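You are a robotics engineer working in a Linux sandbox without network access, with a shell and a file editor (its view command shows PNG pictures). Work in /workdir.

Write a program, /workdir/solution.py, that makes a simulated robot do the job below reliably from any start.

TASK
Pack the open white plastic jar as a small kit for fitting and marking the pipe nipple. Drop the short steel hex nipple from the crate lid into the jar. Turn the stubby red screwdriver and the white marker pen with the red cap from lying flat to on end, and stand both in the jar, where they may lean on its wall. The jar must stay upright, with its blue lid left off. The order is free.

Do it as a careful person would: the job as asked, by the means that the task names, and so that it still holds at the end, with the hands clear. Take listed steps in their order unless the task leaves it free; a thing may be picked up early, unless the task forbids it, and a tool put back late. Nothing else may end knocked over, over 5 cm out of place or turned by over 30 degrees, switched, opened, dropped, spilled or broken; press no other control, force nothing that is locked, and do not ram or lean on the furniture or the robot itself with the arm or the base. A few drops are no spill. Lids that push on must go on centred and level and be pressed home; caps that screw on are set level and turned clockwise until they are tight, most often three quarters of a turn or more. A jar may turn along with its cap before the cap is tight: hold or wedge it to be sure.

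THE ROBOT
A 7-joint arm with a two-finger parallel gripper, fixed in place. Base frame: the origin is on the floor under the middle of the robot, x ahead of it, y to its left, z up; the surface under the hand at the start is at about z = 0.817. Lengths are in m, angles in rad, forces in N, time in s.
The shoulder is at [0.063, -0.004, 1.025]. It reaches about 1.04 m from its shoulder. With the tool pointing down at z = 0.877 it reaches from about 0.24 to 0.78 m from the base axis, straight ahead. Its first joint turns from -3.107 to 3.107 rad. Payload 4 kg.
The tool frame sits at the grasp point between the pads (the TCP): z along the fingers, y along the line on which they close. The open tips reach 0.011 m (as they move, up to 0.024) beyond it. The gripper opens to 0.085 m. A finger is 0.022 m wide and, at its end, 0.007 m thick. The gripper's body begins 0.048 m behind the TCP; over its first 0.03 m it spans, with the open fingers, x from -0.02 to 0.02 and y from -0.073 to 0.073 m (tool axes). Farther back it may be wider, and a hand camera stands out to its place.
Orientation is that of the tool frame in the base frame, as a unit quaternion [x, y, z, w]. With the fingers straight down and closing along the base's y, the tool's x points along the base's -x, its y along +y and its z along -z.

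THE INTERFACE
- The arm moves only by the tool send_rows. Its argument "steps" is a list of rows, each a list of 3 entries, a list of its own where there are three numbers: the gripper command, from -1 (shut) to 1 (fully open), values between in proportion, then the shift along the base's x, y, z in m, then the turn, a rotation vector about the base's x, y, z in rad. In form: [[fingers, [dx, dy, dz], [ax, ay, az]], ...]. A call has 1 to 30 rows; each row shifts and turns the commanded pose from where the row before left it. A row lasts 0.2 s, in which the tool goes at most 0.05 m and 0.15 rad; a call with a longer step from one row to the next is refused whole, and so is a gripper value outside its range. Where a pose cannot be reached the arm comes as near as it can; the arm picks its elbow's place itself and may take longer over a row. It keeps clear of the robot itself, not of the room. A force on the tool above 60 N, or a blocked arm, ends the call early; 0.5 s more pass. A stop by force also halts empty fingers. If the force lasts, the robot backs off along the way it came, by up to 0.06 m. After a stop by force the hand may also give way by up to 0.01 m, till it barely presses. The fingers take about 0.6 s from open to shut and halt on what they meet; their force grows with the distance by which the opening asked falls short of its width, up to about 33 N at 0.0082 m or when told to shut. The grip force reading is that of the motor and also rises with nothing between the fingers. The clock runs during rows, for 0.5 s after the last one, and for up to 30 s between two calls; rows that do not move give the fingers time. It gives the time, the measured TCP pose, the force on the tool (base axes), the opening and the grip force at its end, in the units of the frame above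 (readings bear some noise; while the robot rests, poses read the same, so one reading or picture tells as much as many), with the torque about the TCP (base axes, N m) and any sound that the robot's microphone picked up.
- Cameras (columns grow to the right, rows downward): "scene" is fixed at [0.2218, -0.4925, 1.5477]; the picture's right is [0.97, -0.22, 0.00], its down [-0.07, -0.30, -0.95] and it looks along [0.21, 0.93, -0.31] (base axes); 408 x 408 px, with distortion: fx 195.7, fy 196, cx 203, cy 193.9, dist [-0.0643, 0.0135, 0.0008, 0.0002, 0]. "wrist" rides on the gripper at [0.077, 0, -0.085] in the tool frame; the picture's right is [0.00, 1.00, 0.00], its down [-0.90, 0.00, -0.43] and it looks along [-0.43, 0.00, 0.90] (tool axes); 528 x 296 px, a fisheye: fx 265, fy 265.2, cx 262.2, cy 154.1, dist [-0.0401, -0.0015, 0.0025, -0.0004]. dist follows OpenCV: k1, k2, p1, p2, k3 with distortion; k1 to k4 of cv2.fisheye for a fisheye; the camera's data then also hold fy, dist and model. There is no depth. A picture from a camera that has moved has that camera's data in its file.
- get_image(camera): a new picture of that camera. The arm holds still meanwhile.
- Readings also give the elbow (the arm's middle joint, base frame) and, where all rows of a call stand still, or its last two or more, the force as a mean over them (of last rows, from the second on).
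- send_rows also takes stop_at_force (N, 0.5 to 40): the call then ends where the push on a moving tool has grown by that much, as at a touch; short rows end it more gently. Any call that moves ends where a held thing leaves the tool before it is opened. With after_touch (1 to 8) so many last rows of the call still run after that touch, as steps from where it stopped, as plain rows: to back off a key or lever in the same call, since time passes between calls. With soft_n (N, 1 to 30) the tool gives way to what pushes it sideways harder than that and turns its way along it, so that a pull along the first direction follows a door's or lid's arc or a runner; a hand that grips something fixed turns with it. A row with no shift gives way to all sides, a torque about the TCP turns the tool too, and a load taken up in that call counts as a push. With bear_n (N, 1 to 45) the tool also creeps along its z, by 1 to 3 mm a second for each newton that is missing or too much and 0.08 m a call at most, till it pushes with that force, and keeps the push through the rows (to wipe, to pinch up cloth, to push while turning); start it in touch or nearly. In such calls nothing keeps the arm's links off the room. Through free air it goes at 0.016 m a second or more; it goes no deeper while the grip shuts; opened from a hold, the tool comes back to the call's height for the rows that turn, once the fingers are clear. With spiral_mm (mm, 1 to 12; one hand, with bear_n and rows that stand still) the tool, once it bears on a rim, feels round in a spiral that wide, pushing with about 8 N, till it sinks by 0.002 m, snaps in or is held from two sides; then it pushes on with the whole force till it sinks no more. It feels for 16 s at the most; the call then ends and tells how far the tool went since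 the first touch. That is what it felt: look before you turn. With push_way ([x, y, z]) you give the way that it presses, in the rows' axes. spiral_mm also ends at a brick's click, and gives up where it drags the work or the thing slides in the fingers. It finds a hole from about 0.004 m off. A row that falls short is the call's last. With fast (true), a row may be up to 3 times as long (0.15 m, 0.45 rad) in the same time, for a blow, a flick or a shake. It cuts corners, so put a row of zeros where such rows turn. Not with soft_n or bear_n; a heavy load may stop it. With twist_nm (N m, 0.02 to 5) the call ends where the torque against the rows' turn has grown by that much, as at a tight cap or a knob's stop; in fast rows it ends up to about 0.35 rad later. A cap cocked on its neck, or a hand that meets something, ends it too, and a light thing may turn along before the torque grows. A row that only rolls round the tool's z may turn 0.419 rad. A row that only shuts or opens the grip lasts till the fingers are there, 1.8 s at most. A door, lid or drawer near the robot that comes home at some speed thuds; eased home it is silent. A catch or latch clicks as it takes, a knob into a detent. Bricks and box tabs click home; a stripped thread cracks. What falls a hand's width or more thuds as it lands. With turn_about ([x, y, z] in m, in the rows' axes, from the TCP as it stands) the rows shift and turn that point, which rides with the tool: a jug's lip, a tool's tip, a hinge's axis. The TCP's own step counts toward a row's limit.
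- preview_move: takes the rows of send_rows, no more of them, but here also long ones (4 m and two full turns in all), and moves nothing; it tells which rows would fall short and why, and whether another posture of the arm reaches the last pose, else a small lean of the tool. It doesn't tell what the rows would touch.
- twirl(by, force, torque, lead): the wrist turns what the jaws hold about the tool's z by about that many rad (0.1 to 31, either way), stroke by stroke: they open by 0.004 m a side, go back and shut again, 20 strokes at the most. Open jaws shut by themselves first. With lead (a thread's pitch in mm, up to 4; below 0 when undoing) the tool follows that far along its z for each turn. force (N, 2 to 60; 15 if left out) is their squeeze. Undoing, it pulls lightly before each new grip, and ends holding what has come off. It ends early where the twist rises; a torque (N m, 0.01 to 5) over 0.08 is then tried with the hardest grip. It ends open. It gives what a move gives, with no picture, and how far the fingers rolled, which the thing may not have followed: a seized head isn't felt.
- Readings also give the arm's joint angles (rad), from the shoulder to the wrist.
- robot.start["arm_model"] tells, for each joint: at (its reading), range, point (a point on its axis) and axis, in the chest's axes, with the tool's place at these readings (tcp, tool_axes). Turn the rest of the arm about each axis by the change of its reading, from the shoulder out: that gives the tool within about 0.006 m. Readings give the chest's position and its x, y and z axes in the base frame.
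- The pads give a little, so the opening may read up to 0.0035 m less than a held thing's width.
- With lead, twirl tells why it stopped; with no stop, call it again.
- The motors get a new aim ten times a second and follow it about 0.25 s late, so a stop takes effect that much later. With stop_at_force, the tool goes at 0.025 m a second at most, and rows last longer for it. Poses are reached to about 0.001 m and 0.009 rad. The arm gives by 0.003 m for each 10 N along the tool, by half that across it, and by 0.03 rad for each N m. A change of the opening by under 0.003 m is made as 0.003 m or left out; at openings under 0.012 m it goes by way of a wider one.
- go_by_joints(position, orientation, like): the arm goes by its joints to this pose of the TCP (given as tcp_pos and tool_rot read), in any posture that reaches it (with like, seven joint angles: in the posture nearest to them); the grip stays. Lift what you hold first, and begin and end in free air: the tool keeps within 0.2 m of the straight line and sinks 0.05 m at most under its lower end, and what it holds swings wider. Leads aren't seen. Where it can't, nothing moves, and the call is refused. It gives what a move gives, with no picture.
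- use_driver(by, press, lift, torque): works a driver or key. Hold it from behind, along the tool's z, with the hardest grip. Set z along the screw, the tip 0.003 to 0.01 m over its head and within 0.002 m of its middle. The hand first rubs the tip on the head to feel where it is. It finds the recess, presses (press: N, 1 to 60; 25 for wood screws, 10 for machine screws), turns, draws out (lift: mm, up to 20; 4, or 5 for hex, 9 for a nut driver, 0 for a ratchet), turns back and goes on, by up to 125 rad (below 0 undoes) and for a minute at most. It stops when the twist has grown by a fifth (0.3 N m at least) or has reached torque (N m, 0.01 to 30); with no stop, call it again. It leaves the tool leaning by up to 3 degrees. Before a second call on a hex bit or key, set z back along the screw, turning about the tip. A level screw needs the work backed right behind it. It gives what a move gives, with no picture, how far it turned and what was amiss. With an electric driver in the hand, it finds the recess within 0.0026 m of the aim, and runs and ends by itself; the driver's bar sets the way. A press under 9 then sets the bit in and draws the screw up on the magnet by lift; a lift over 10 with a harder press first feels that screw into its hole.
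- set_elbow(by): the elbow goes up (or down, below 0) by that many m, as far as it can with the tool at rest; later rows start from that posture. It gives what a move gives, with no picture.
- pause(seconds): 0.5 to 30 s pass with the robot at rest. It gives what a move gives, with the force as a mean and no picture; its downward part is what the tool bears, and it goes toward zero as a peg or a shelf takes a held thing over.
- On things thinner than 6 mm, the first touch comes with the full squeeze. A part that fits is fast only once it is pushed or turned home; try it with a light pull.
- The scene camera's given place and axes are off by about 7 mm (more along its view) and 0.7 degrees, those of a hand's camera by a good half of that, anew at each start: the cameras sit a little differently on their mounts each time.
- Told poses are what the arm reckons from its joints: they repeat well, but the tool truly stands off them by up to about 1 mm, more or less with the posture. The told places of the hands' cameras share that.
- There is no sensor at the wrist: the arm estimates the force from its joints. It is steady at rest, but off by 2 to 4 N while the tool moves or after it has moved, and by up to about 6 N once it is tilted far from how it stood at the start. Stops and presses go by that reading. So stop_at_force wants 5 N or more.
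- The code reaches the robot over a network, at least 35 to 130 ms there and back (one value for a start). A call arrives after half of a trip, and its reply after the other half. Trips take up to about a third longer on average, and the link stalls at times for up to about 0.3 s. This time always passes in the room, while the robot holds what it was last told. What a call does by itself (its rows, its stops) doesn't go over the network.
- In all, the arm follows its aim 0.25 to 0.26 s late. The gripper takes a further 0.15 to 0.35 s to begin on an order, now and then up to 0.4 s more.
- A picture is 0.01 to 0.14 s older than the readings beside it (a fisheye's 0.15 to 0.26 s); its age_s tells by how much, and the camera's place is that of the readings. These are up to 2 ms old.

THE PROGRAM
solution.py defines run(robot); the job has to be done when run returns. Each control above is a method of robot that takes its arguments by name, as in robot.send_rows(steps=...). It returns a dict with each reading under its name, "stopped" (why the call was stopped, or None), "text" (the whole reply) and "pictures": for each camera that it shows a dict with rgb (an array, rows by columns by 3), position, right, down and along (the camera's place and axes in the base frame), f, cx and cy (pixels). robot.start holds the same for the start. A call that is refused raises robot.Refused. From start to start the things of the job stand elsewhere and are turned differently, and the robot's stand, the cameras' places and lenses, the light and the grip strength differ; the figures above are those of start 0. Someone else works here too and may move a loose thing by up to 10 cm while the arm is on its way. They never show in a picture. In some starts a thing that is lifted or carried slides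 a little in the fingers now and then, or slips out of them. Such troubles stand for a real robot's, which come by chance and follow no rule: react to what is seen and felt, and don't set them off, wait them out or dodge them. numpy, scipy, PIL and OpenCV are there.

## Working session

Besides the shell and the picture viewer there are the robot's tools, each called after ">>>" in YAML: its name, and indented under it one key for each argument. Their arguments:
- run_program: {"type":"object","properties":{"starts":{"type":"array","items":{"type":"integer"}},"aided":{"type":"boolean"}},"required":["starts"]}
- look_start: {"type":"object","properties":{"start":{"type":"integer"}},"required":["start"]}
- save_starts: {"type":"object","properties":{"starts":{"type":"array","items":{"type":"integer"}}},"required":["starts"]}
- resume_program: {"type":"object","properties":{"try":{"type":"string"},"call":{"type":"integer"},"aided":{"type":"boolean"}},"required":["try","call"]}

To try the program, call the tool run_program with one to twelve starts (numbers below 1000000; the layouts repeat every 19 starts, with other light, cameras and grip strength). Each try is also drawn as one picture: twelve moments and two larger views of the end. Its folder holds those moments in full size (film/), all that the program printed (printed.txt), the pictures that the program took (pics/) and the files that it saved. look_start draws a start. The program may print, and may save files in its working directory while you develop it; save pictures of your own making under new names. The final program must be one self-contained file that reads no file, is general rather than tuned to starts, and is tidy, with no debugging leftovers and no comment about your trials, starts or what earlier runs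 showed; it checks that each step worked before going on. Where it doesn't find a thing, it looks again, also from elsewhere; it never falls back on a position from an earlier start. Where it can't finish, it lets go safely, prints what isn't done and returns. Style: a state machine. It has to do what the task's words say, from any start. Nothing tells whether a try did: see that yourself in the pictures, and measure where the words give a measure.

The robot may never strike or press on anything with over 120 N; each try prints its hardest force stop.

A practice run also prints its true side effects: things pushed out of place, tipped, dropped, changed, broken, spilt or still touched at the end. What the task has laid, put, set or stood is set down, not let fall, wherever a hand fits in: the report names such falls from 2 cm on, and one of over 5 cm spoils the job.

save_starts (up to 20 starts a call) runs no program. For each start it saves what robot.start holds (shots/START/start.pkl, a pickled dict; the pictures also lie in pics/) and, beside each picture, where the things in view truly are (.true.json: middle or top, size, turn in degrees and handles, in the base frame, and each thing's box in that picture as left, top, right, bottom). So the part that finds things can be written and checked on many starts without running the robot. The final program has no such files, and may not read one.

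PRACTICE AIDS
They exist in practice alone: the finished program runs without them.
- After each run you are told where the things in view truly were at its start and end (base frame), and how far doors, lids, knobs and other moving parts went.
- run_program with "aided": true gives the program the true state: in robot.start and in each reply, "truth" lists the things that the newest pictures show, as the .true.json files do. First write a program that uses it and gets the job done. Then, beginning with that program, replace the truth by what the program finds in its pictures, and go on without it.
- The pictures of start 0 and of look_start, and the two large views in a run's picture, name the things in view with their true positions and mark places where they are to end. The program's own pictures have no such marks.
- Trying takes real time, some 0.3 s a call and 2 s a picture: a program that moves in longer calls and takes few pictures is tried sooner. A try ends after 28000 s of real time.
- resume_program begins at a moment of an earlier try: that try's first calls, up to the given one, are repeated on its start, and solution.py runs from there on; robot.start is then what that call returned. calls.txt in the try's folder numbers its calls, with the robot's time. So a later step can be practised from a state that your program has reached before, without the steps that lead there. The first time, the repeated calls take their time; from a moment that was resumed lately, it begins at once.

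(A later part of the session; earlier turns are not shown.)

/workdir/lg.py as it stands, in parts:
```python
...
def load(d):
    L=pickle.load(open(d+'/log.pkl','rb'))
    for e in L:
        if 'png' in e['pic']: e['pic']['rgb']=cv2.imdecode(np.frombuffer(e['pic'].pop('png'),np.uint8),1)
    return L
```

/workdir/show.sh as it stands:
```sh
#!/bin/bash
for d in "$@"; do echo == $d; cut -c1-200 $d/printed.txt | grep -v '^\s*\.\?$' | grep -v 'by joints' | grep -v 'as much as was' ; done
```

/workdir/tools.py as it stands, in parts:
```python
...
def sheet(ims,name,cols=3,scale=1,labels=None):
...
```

```bash
cd /workdir && cat ev.py nip.py lg.py tools.py off.py; ls runs | tail -40; ./show.sh runs/015_start2 runs/015_start6
```

```text
import sys; sys.path.insert(0,'/workdir')
from off import *; from lg import *; from tools import sheet
import glob, time
def env(*extra):
    g=mod('a_head','b_arm','c_truth',*extra)
    def mk(e,err):
        a=g['Arm'].__new__(g['Arm']); a.reading=e['reading']
        return g['View'](e['pic'],a.pose,a.opening,err)
    g['mk']=mk; return g
def calib(g,d):
    L=load(d); err=g['Camera'](); tj=g['from_truth'](L[1]['truth']).get('jar')
    C=[e for e in L if e['state']=='calibrate']; tj=g['from_truth'](C[0]['truth'])['jar']
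    vs=[g['mk'](e,err) for e in C]; rs=[g['find_rim'](v,tj,.02,True) for v in vs]
    j,m=g['fit_camera'](vs,rs,tj)
    g['learn_colours'](vs,j)
    return L,err,j-tj
def overlay(g,v,things,k=4,margin=.015,gamma=1):
    P=np.vstack([t.hoops().reshape(-1,3) for t in things]); px=v.project(P); m=margin*265/np.linalg.norm(P.mean(0)-v.origin)
    a=np.clip(px.min(0)-m,0,(520,288)).astype(int); b=np.clip(px.max(0)+m,a+4,(528,296)).astype(int)
    if k>20: k=k/max(b-a)
    im=cv2.resize((255*(v.rgb[a[1]:b[1],a[0]:b[0]]/255)**gamma).astype(np.uint8),None,fx=k,fy=k,interpolation=cv2.INTER_CUBIC)
    lab=np.zeros(im.shape[:2],np.uint8); pieces=[]
    for t in things:
        q=((v.project(t.hoops())-a+.5)*k-.5).round().astype(np.int32); mid=t.at((t.shape.stations[1:]+t.shape.stations[:-1])/2)
        pieces+=[(np.linalg.norm(mid[i]-v.origin),q[i:i+2].reshape(-1,2),1+r) for i,r in enumerate(t.shape.colours)]
    for _,q,c in sorted(pieces,key=lambda p:-p[0]): cv2.fillConvexPoly(lab,cv2.convexHull(q),int(c))
    e=(lab!=np.roll(lab,1,0))|(lab!=np.roll(lab,1,1)); im[e]=(0,255,0)
    return im
import sys; sys.path.insert(0,'/workdir')
from ev import *
import os
def cal(g,d):
    f=d+'/cal.pkl'
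    if os.path.exists(f):
        c=g['Camera'](); c.__dict__,dj=pickle.load(open(f,'rb')); return load(d),c,dj
    L,err,dj=calib(g,d); pickle.dump((err.__dict__,dj),open(f,'wb')); return L,err,dj
def nipple_views(g,pat=('runs/015*','runs/016*')):
    for d in sorted(sum((glob.glob(p) for p in pat),[])):
        L,err,dj=cal(g,d); seen={}
        for i,e in enumerate(L):
            if e['state'] in('locate','scan','pick') and e['shape']=='nipple':
                T=g['from_truth'](e['truth']).get(g['NIPPLE'])
                if T is None: continue
                key=tuple(T.centre.round(2)); seen[key]=seen.get(key,0)+1
                if seen[key]>7: continue
                yield d,i,e,g['mk'](e,err),T._replace(centre=T.centre+dj*(1,1,0))
import pickle, numpy as np, cv2
def load(d):
    L=pickle.load(open(d+'/log.pkl','rb'))
    for e in L:
        if 'png' in e['pic']: e['pic']['rgb']=cv2.imdecode(np.frombuffer(e['pic'].pop('png'),np.uint8),1)
    return L
import numpy as np, cv2, pickle, json, glob
def sheet(ims,name,cols=3,scale=1,labels=None):
    ims=[cv2.resize(np.ascontiguousarray(i),None,fx=scale,fy=scale,interpolation=cv2.INTER_CUBIC) if scale!=1 else np.ascontiguousarray(i).copy() for i in ims]
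    ims=[np.dstack([i]*3) if i.ndim==2 else i for i in ims]
    h=max(i.shape[0] for i in ims); w=max(i.shape[1] for i in ims)
    out=np.zeros((h*((len(ims)+cols-1)//cols),w*cols,3),np.uint8)
    for k,i in enumerate(ims):
        cv2.putText(i,str(k if labels is None else labels[k]),(3,14),0,0.5,(255,255,0),1)
        out[k//cols*h:k//cols*h+i.shape[0],k%cols*w:k%cols*w+i.shape[1]]=i
    cv2.imwrite(name,out[:,:,::-1])
def project(pic,P):
    d=np.asarray(P,float)-pic['position']
    x,y,z=d@pic['right'],d@pic['down'],d@pic['along']
    k=pic['dist']
    if pic['model']=='fisheye':
        r=np.hypot(x,y)+1e-12; t=np.arctan2(r,z); t2=t*t
        s=t*(1+t2*(k[0]+t2*(k[1]+t2*(k[2]+t2*k[3]))))/r
        a,b=x*s,y*s
    else:
        a,b=x/z,y/z; r2=a*a+b*b; s=1+r2*(k[0]+r2*(k[1]+r2*k[4]))
        a,b=a*s+2*k[2]*a*b+k[3]*(r2+2*a*a),b*s+k[2]*(r2+2*b*b)+2*k[3]*a*b
    return np.stack([pic['cx']+pic['f']*a,pic['cy']+pic['fy']*b],-1)
def ortho(pic,c,half,res,z):
    n=int(round(2*half/res)); g=(np.arange(n)-(n-1)/2)*res
    X,Y=np.meshgrid(c[0]+g,c[1]+g,indexing='ij')
    uv=project(pic,np.stack([X,Y,np.full_like(X,z)],-1)).astype(np.float32)
    return cv2.remap(pic['rgb'],uv[...,0],uv[...,1],cv2.INTER_CUBIC)
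def grid(im,res,step=0.01):
    im=im.copy(); n=im.shape[0]; c=(n-1)/2
    for k in range(-30,31):
        for l in range(-30,31):
            cv2.circle(im,(int(round(c+k*step/res)),int(round(c+l*step/res))),2 if (k or l) else 4,(0,255,0),-1)
    return im
import pickle, numpy as np
def mod(*parts):
    g={}
    exec(compile(''.join(open('src/'+p+'.py').read() for p in parts),'sol','exec'),g); return g
class Fake:
    class Refused(Exception): pass
    def __init__(s,k): s.start=pickle.load(open('shots/%d/start.pkl'%k,'rb'))
002_start1
003_start0
004_start0
005_start19
005_start38
005_start57
006_start38
007_start0
007_start1
008_start1
008_start2
008_start3
008_start4
009_start2
010_start2
011_start2
012_start2
013_start2
014_start2
015_start2
015_start3
015_start5
015_start6
015_start7
015_start8
016_start11
016_start13
016_start25
016_start9
== runs/015_start2
[3 8s cpu0.1] survey 
[15 30s cpu0.2] calibrate 
[23 44s cpu0.1] locate nip c=[0.732, 0.281, 0.81] hd=178 pitch=0 jar [0.321 0.272]
[23 44s cpu0.0] plan [0.0, 0.0, -15.0, 0.034] lay None
[32 54s cpu0.1] pick w 0.0240 load nip c=[-0.0003, -0.0, 0.018] hd=-180 pitch=-15 at nip c=[0.732, 0.281, 0.81] hd=178 pitch=0
[36 60s cpu0.1] carry w 0.0228 load nip c=[-0.0003, -0.0, 0.018] hd=-180 pitch=-15
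[40 67s cpu0.0] drop nip c=[0.327, 0.2746, 0.8754] hd=-161 pitch=15 off [0.006  0.0026] tilt 0 yaw 199 entry 0 0
[48 75s cpu0.1] inspect jar [0.315 0.27 ] nip c=[0.296, 0.262, 0.831] hd=-158 pitch=0
[56 84s cpu0.1] locate scr c=[0.509, 0.218, 0.8308] hd=-49 pitch=7 jar [0.315 0.27 ]
[56 84s cpu0.0] plan [0.028, 0.0, -52.0, 0.056] lay None
    call 65 send_rows | stopped in row 3: the held thing left the tool; the commanded pose is  |  [0.5342, 0.1894, 0.8723] 0.0 [1.2, 0.8, 0.6] 
[65 98s cpu0.1] pick w 0.0000 load scr c=[0.014, -0.0, 0.0358] hd=180 pitch=-58 at scr c=[0.509, 0.218, 0.8308] hd=-49 pitch=7
[65 98s cpu0.0] carry w 0.0000 load scr c=[0.014, -0.0, 0.0358] hd=180 pitch=-58
The screwdriver slipped out of the fingers.
[65 98s cpu0.0] lost 
[72 108s cpu0.1] locate scr c=[0.507, 0.218, 0.8308] hd=-52 pitch=7 jar [0.315 0.27 ]
[72 108s cpu0.0] plan [0.028, 0.0, -52.0, 0.056] lay None
[81 121s cpu0.1] pick w 0.0356 load scr c=[0.0155, 0.0, 0.0365] hd=180 pitch=-58 at scr c=[0.507, 0.218, 0.8308] hd=-52 pitch=7
[85 127s cpu0.7] carry w 0.0352 load scr c=[0.0155, 0.0, 0.0365] hd=180 pitch=-58
[92 142s cpu0.1] stand scr c=[0.3178, 0.2676, 0.8699] hd=-48 pitch=85 off [ 0.0028 -0.0024] tilt 26 yaw 310 entry 25 10
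[101 155s cpu0.1] inspect jar [0.316 0.269] scr c=[0.322, 0.2604, 0.8682] hd=-58 pitch=75 | nip c=[0.297, 0.261, 0.831] hd=-158 pitch=0
[108 162s cpu0.1] locate mar c=[0.4555, 0.4699, 0.8259] hd=-179 pitch=-1 jar [0.316 0.269]
[108 162s cpu0.0] plan [0.04, 0.0, -40.0, 0.038] lay None
[117 173s cpu0.1] pick w 0.0200 load mar c=[0.0306, 0.0, 0.0484] hd=-180 pitch=-39 at mar c=[0.4555, 0.4699, 0.8259] hd=-179 pitch=-1
[121 180s cpu0.9] carry w 0.0200 load mar c=[0.0306, 0.0003, 0.0484] hd=-179 pitch=-39
[126 192s cpu0.1] stand mar c=[0.3178, 0.2884, 0.8876] hd=45 pitch=89 off [0.0018 0.0194] tilt 51 yaw 120 entry 51 -0
[134 203s cpu0.1] inspect jar [0.316 0.269] scr c=[0.3221, 0.2605, 0.8682] hd=-53 pitch=73 | mar c=[0.3169, 0.289, 0.8875] hd=180 pitch=89 | nip c=[0.297, 0.261, 0.831] hd=-158 pitch=0
All three things are in the jar.
[135 204s cpu0.0] finish 
== runs/015_start6
[3 8s cpu0.0] survey 
[15 28s cpu0.2] calibrate 
[23 39s cpu0.1] locate nip c=[0.181, -0.632, 0.81] hd=88 pitch=0 jar [ 0.282 -0.286]
[23 39s cpu0.0] plan [0.0, 0.0, 0.0, 0.034] lay None
[32 50s cpu0.1] pick w 0.0241 load nip c=[0.0004, 0.0, 0.0158] hd=180 pitch=-0 at nip c=[0.181, -0.632, 0.81] hd=88 pitch=0
[36 56s cpu0.1] carry w 0.0241 load nip c=[0.0004, 0.0, 0.0158] hd=180 pitch=-0
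[40 63s cpu0.0] drop nip c=[0.2845, -0.2921, 0.877] hd=114 pitch=0 off [ 0.0025 -0.0061] tilt 0 yaw 114 entry 0 0
[48 72s cpu0.1] inspect jar [ 0.277 -0.29 ] nip c=[0.258, -0.3, 0.831] hd=-60 pitch=0
[55 83s cpu0.1] locate scr c=[0.089, -0.242, 0.8308] hd=-123 pitch=7 jar [ 0.277 -0.29 ]
[55 83s cpu0.1] plan [0.02, 0.0, 0.0, 0.054] lay scr c=[0.113, -0.2823, 0.8305] hd=-173 pitch=6
[64 98s cpu0.1] pick w 0.0356 load scr c=[0.0203, -0.0, 0.012] hd=180 pitch=-7 at scr c=[0.089, -0.242, 0.8308] hd=-123 pitch=7
[65 101s cpu0.0] turn 
[69 107s cpu0.0] set_down 
[76 117s cpu0.1] locate scr c=[0.113, -0.281, 0.8308] hd=-173 pitch=7 jar [ 0.277 -0.29 ]
[76 117s cpu0.0] plan [0.028, 0.0, -52.0, 0.056] lay None
[85 132s cpu0.1] pick w 0.0356 load scr c=[0.0146, -0.0, 0.0367] hd=180 pitch=-59 at scr c=[0.113, -0.281, 0.8308] hd=-173 pitch=7
[89 139s cpu0.9] carry w 0.0356 load scr c=[0.0146, -0.0, 0.0367] hd=180 pitch=-59
[94 150s cpu0.0] stand scr c=[0.2735, -0.2924, 0.8682] hd=-139 pitch=85 off [-0.0035 -0.0024] tilt 26 yaw 220 entry 26 -0
[102 160s cpu0.1] inspect jar [ 0.276 -0.289] scr c=[0.2677, -0.2963, 0.8682] hd=-135 pitch=73 | nip c=[0.257, -0.3, 0.831] hd=-60 pitch=0
[109 167s cpu0.1] locate mar c=[0.3699, -0.3555, 0.8259] hd=91 pitch=-1 jar [ 0.276 -0.289]
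[109 167s cpu0.0] plan [0.0, 180.0, -15.0, 0.038] lay mar c=[0.3699, -0.3555, 0.826] hd=-159 pitch=0
[118 182s cpu0.1] pick w 0.0175 load mar c=[-0.0006, 0.0, 0.02] hd=-0 pitch=16 at mar c=[0.3699, -0.3555, 0.8259] hd=91 pitch=-1
[120 192s cpu0.1] turn 
[124 198s cpu0.0] set_down 
[132 211s cpu0.1] locate mar c=[0.3709, -0.3531, 0.8259] hd=-157 pitch=-1 jar [ 0.276 -0.289]
[132 211s cpu0.0] plan [-0.04, 180.0, -40.0, 0.038] lay None
[141 224s cpu0.1] pick w 0.0175 load mar c=[0.0302, 0.0, 0.0505] hd=0 pitch=41 at mar c=[0.3709, -0.3531, 0.8259] hd=-157 pitch=-1
[145 231s cpu1.0] carry w 0.0175 load mar c=[0.0299, 0.0005, 0.0514] hd=-1 pitch=41
[150 243s cpu0.0] stand mar c=[0.2931, -0.285, 0.8884] hd=-71 pitch=-89 off [0.0171 0.004 ] tilt 49 yaw 20 entry 49 -0
[158 255s cpu0.1] inspect jar [ 0.276 -0.289] scr c=[0.2677, -0.2963, 0.8682] hd=-135 pitch=73 | mar c=[0.293, -0.2861, 0.8885] hd=-90 pitch=-89 | nip c=[0.257, -0.3, 0.831] hd=-60 pitch=0
All three things are in the jar.
[159 256s cpu0.0] finish 
```

View /workdir/start0/pics/000_scene.png

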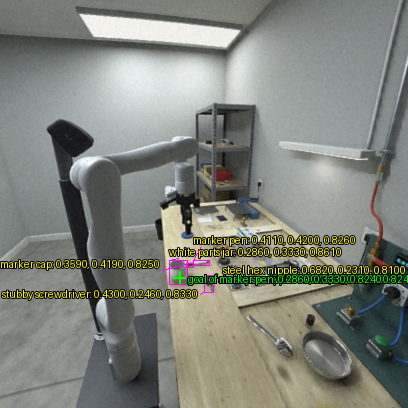

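```bash
cd /workdir && cat > tmp/u1.py <<'E'
from nip import *
L=load('runs/015_start6')
print(len(L),[ (i,e['state'],e['shape']) for i,e in enumerate(L)])
idx=[0,1,2,7,8,9,10,11,12,13,14,15]
sheet([L[i]['pic']['rgb'] for i in idx],'tmp/s.png',3,labels=['%d %s'%(i,L[i]['state']) for i in idx])
E
PYTHONPATH=. python3 tmp/u1.py
```

```text
Traceback (most recent call last):
  File "/workdir/tmp/u1.py", line 1, in <module>
    from nip import *
  File "/workdir/nip.py", line 2, in <module>
    from ev import *
  File "/workdir/ev.py", line 2, in <module>
    from off import *; from lg import *; from tools import sheet
                       ^^^^^^^^^^^^^^^^
  File "/workdir/lg.py", line 1, in <module>
    import pickle, numpy as np, cv2
ModuleNotFoundError: No module named 'cv2'
```

View /workdir/tmp/s.png

```text
The path /workdir/tmp/s.png does not exist. Please provide a valid path.
```

```bash
cd /workdir && echo $PYTHONPATH; sed -i '1s/^/import sys; sys.path.insert(0,"\/workdir")\n/' tmp/u1.py; python3 tmp/u1.py
```

```text
47 [(0, 'survey', None), (1, 'calibrate', None), (2, 'calibrate', None), (3, 'calibrate', None), (4, 'calibrate', None), (5, 'calibrate', None), (6, 'calibrate', None), (7, 'locate', 'nipple'), (8, 'locate', 'nipple'), (9, 'locate', 'nipple'), (10, 'pick', 'nipple'), (11, 'pick', 'nipple'), (12, 'carry', 'nipple'), (13, 'carry', 'nipple'), (14, 'inspect', 'nipple'), (15, 'inspect', 'nipple'), (16, 'inspect', 'nipple'), (17, 'locate', 'screwdriver'), (18, 'locate', 'screwdriver'), (19, 'locate', 'screwdriver'), (20, 'pick', 'screwdriver'), (21, 'pick', 'screwdriver'), (22, 'locate', 'screwdriver'), (23, 'locate', 'screwdriver'), (24, 'locate', 'screwdriver'), (25, 'pick', 'screwdriver'), (26, 'pick', 'screwdriver'), (27, 'carry', 'screwdriver'),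 (28, 'carry', 'screwdriver'), (29, 'inspect', 'screwdriver'), (30, 'inspect', 'screwdriver'), (31, 'inspect', 'screwdriver'), (32, 'locate', 'marker'), (33, 'locate', 'marker'), (34, 'locate', 'marker'), (35, 'pick', 'marker'), (36, 'pick', 'marker'), (37, 'locate', 'marker'), (38, 'locate', 'marker'), (39, 'locate', 'marker'), (40, 'pick', 'marker'), (41, 'pick', 'marker'), (42, 'carry', 'marker'), (43, 'carry', 'marker'), (44, 'inspect', 'marker'), (45, 'inspect', 'marker'), (46, 'inspect', 'marker')]
```

View /workdir/tmp/s.png

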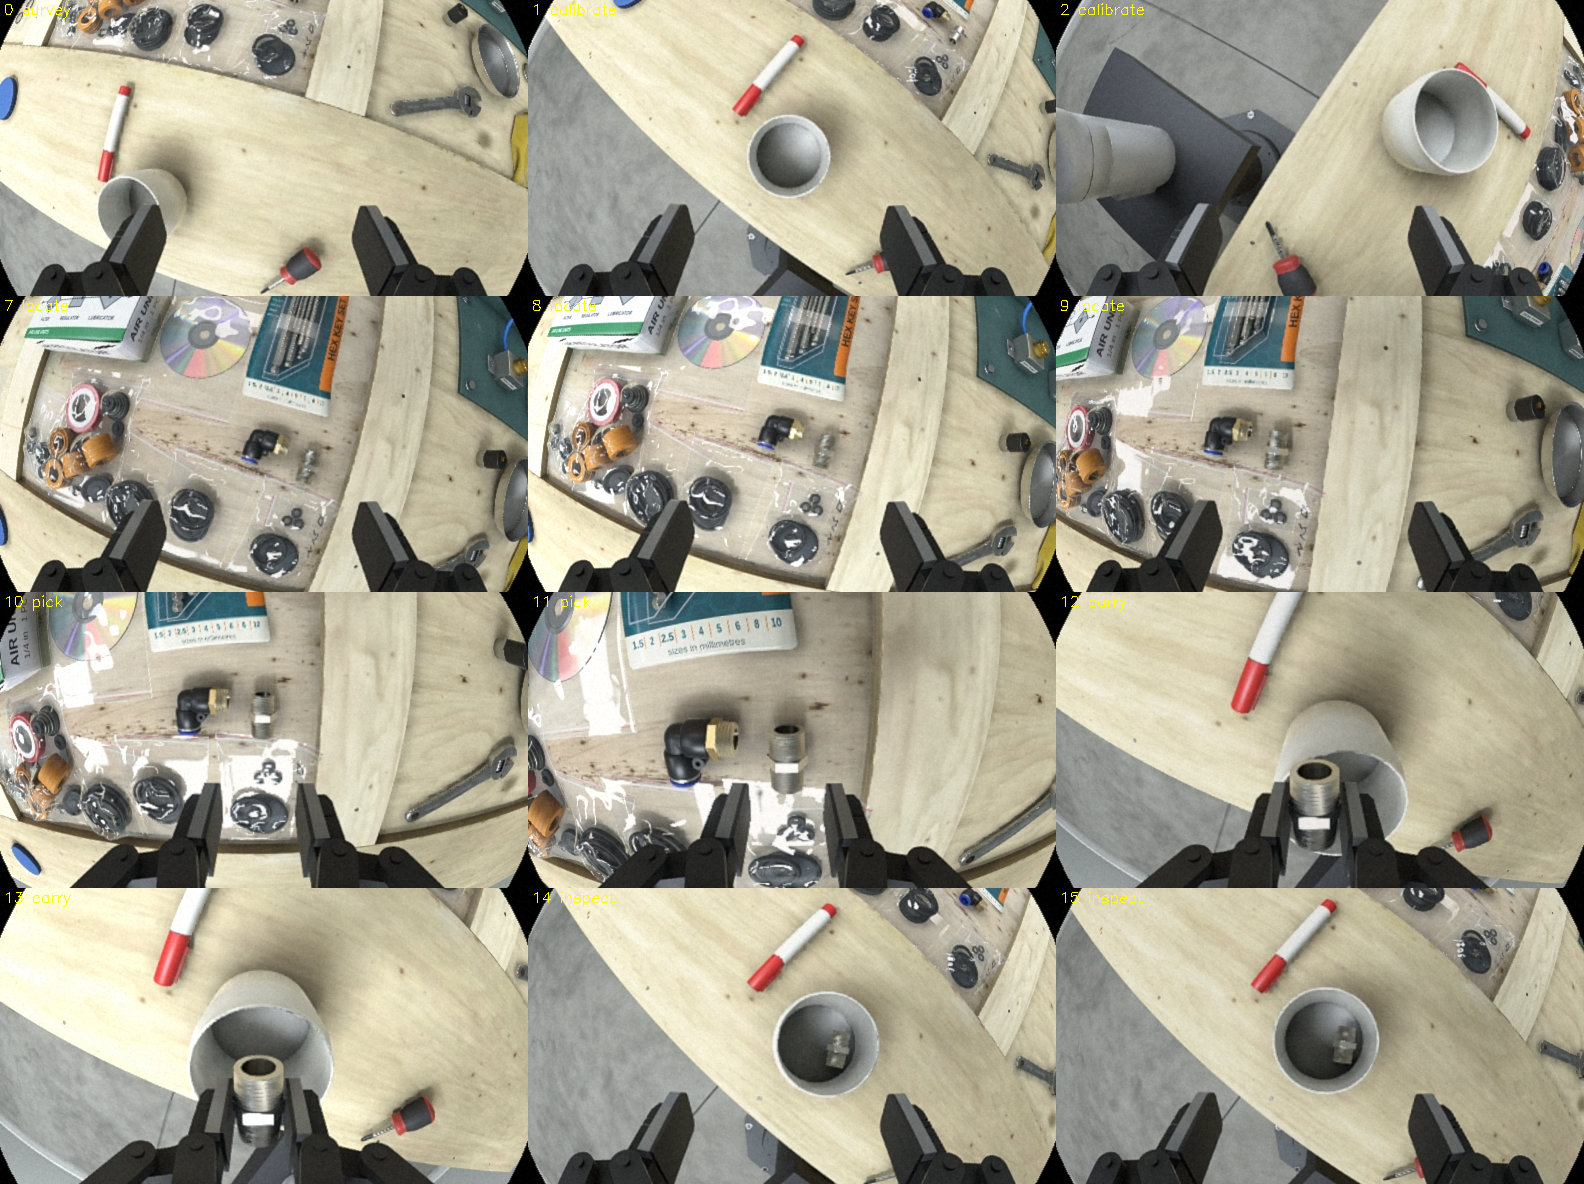

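```bash
cd /workdir && cat > tmp/u1.py <<'E'
from nip import *
ims=[];lab=[]
for d in ('runs/015_start6','runs/015_start2'):
    L=load(d)
    for i,e in enumerate(L):
        if e['state'] in('carry','pick') and e['shape']!='nipple' and (e['state']=='carry' or d[-1]=='6'): ims.append(e['pic']['rgb']); lab.append('%d %s'%(i,e['state']))
sheet(ims,'tmp/s.png',4,scale=.9,labels=lab)
E
python3 tmp/u1.py
```

```text
(no output)
```

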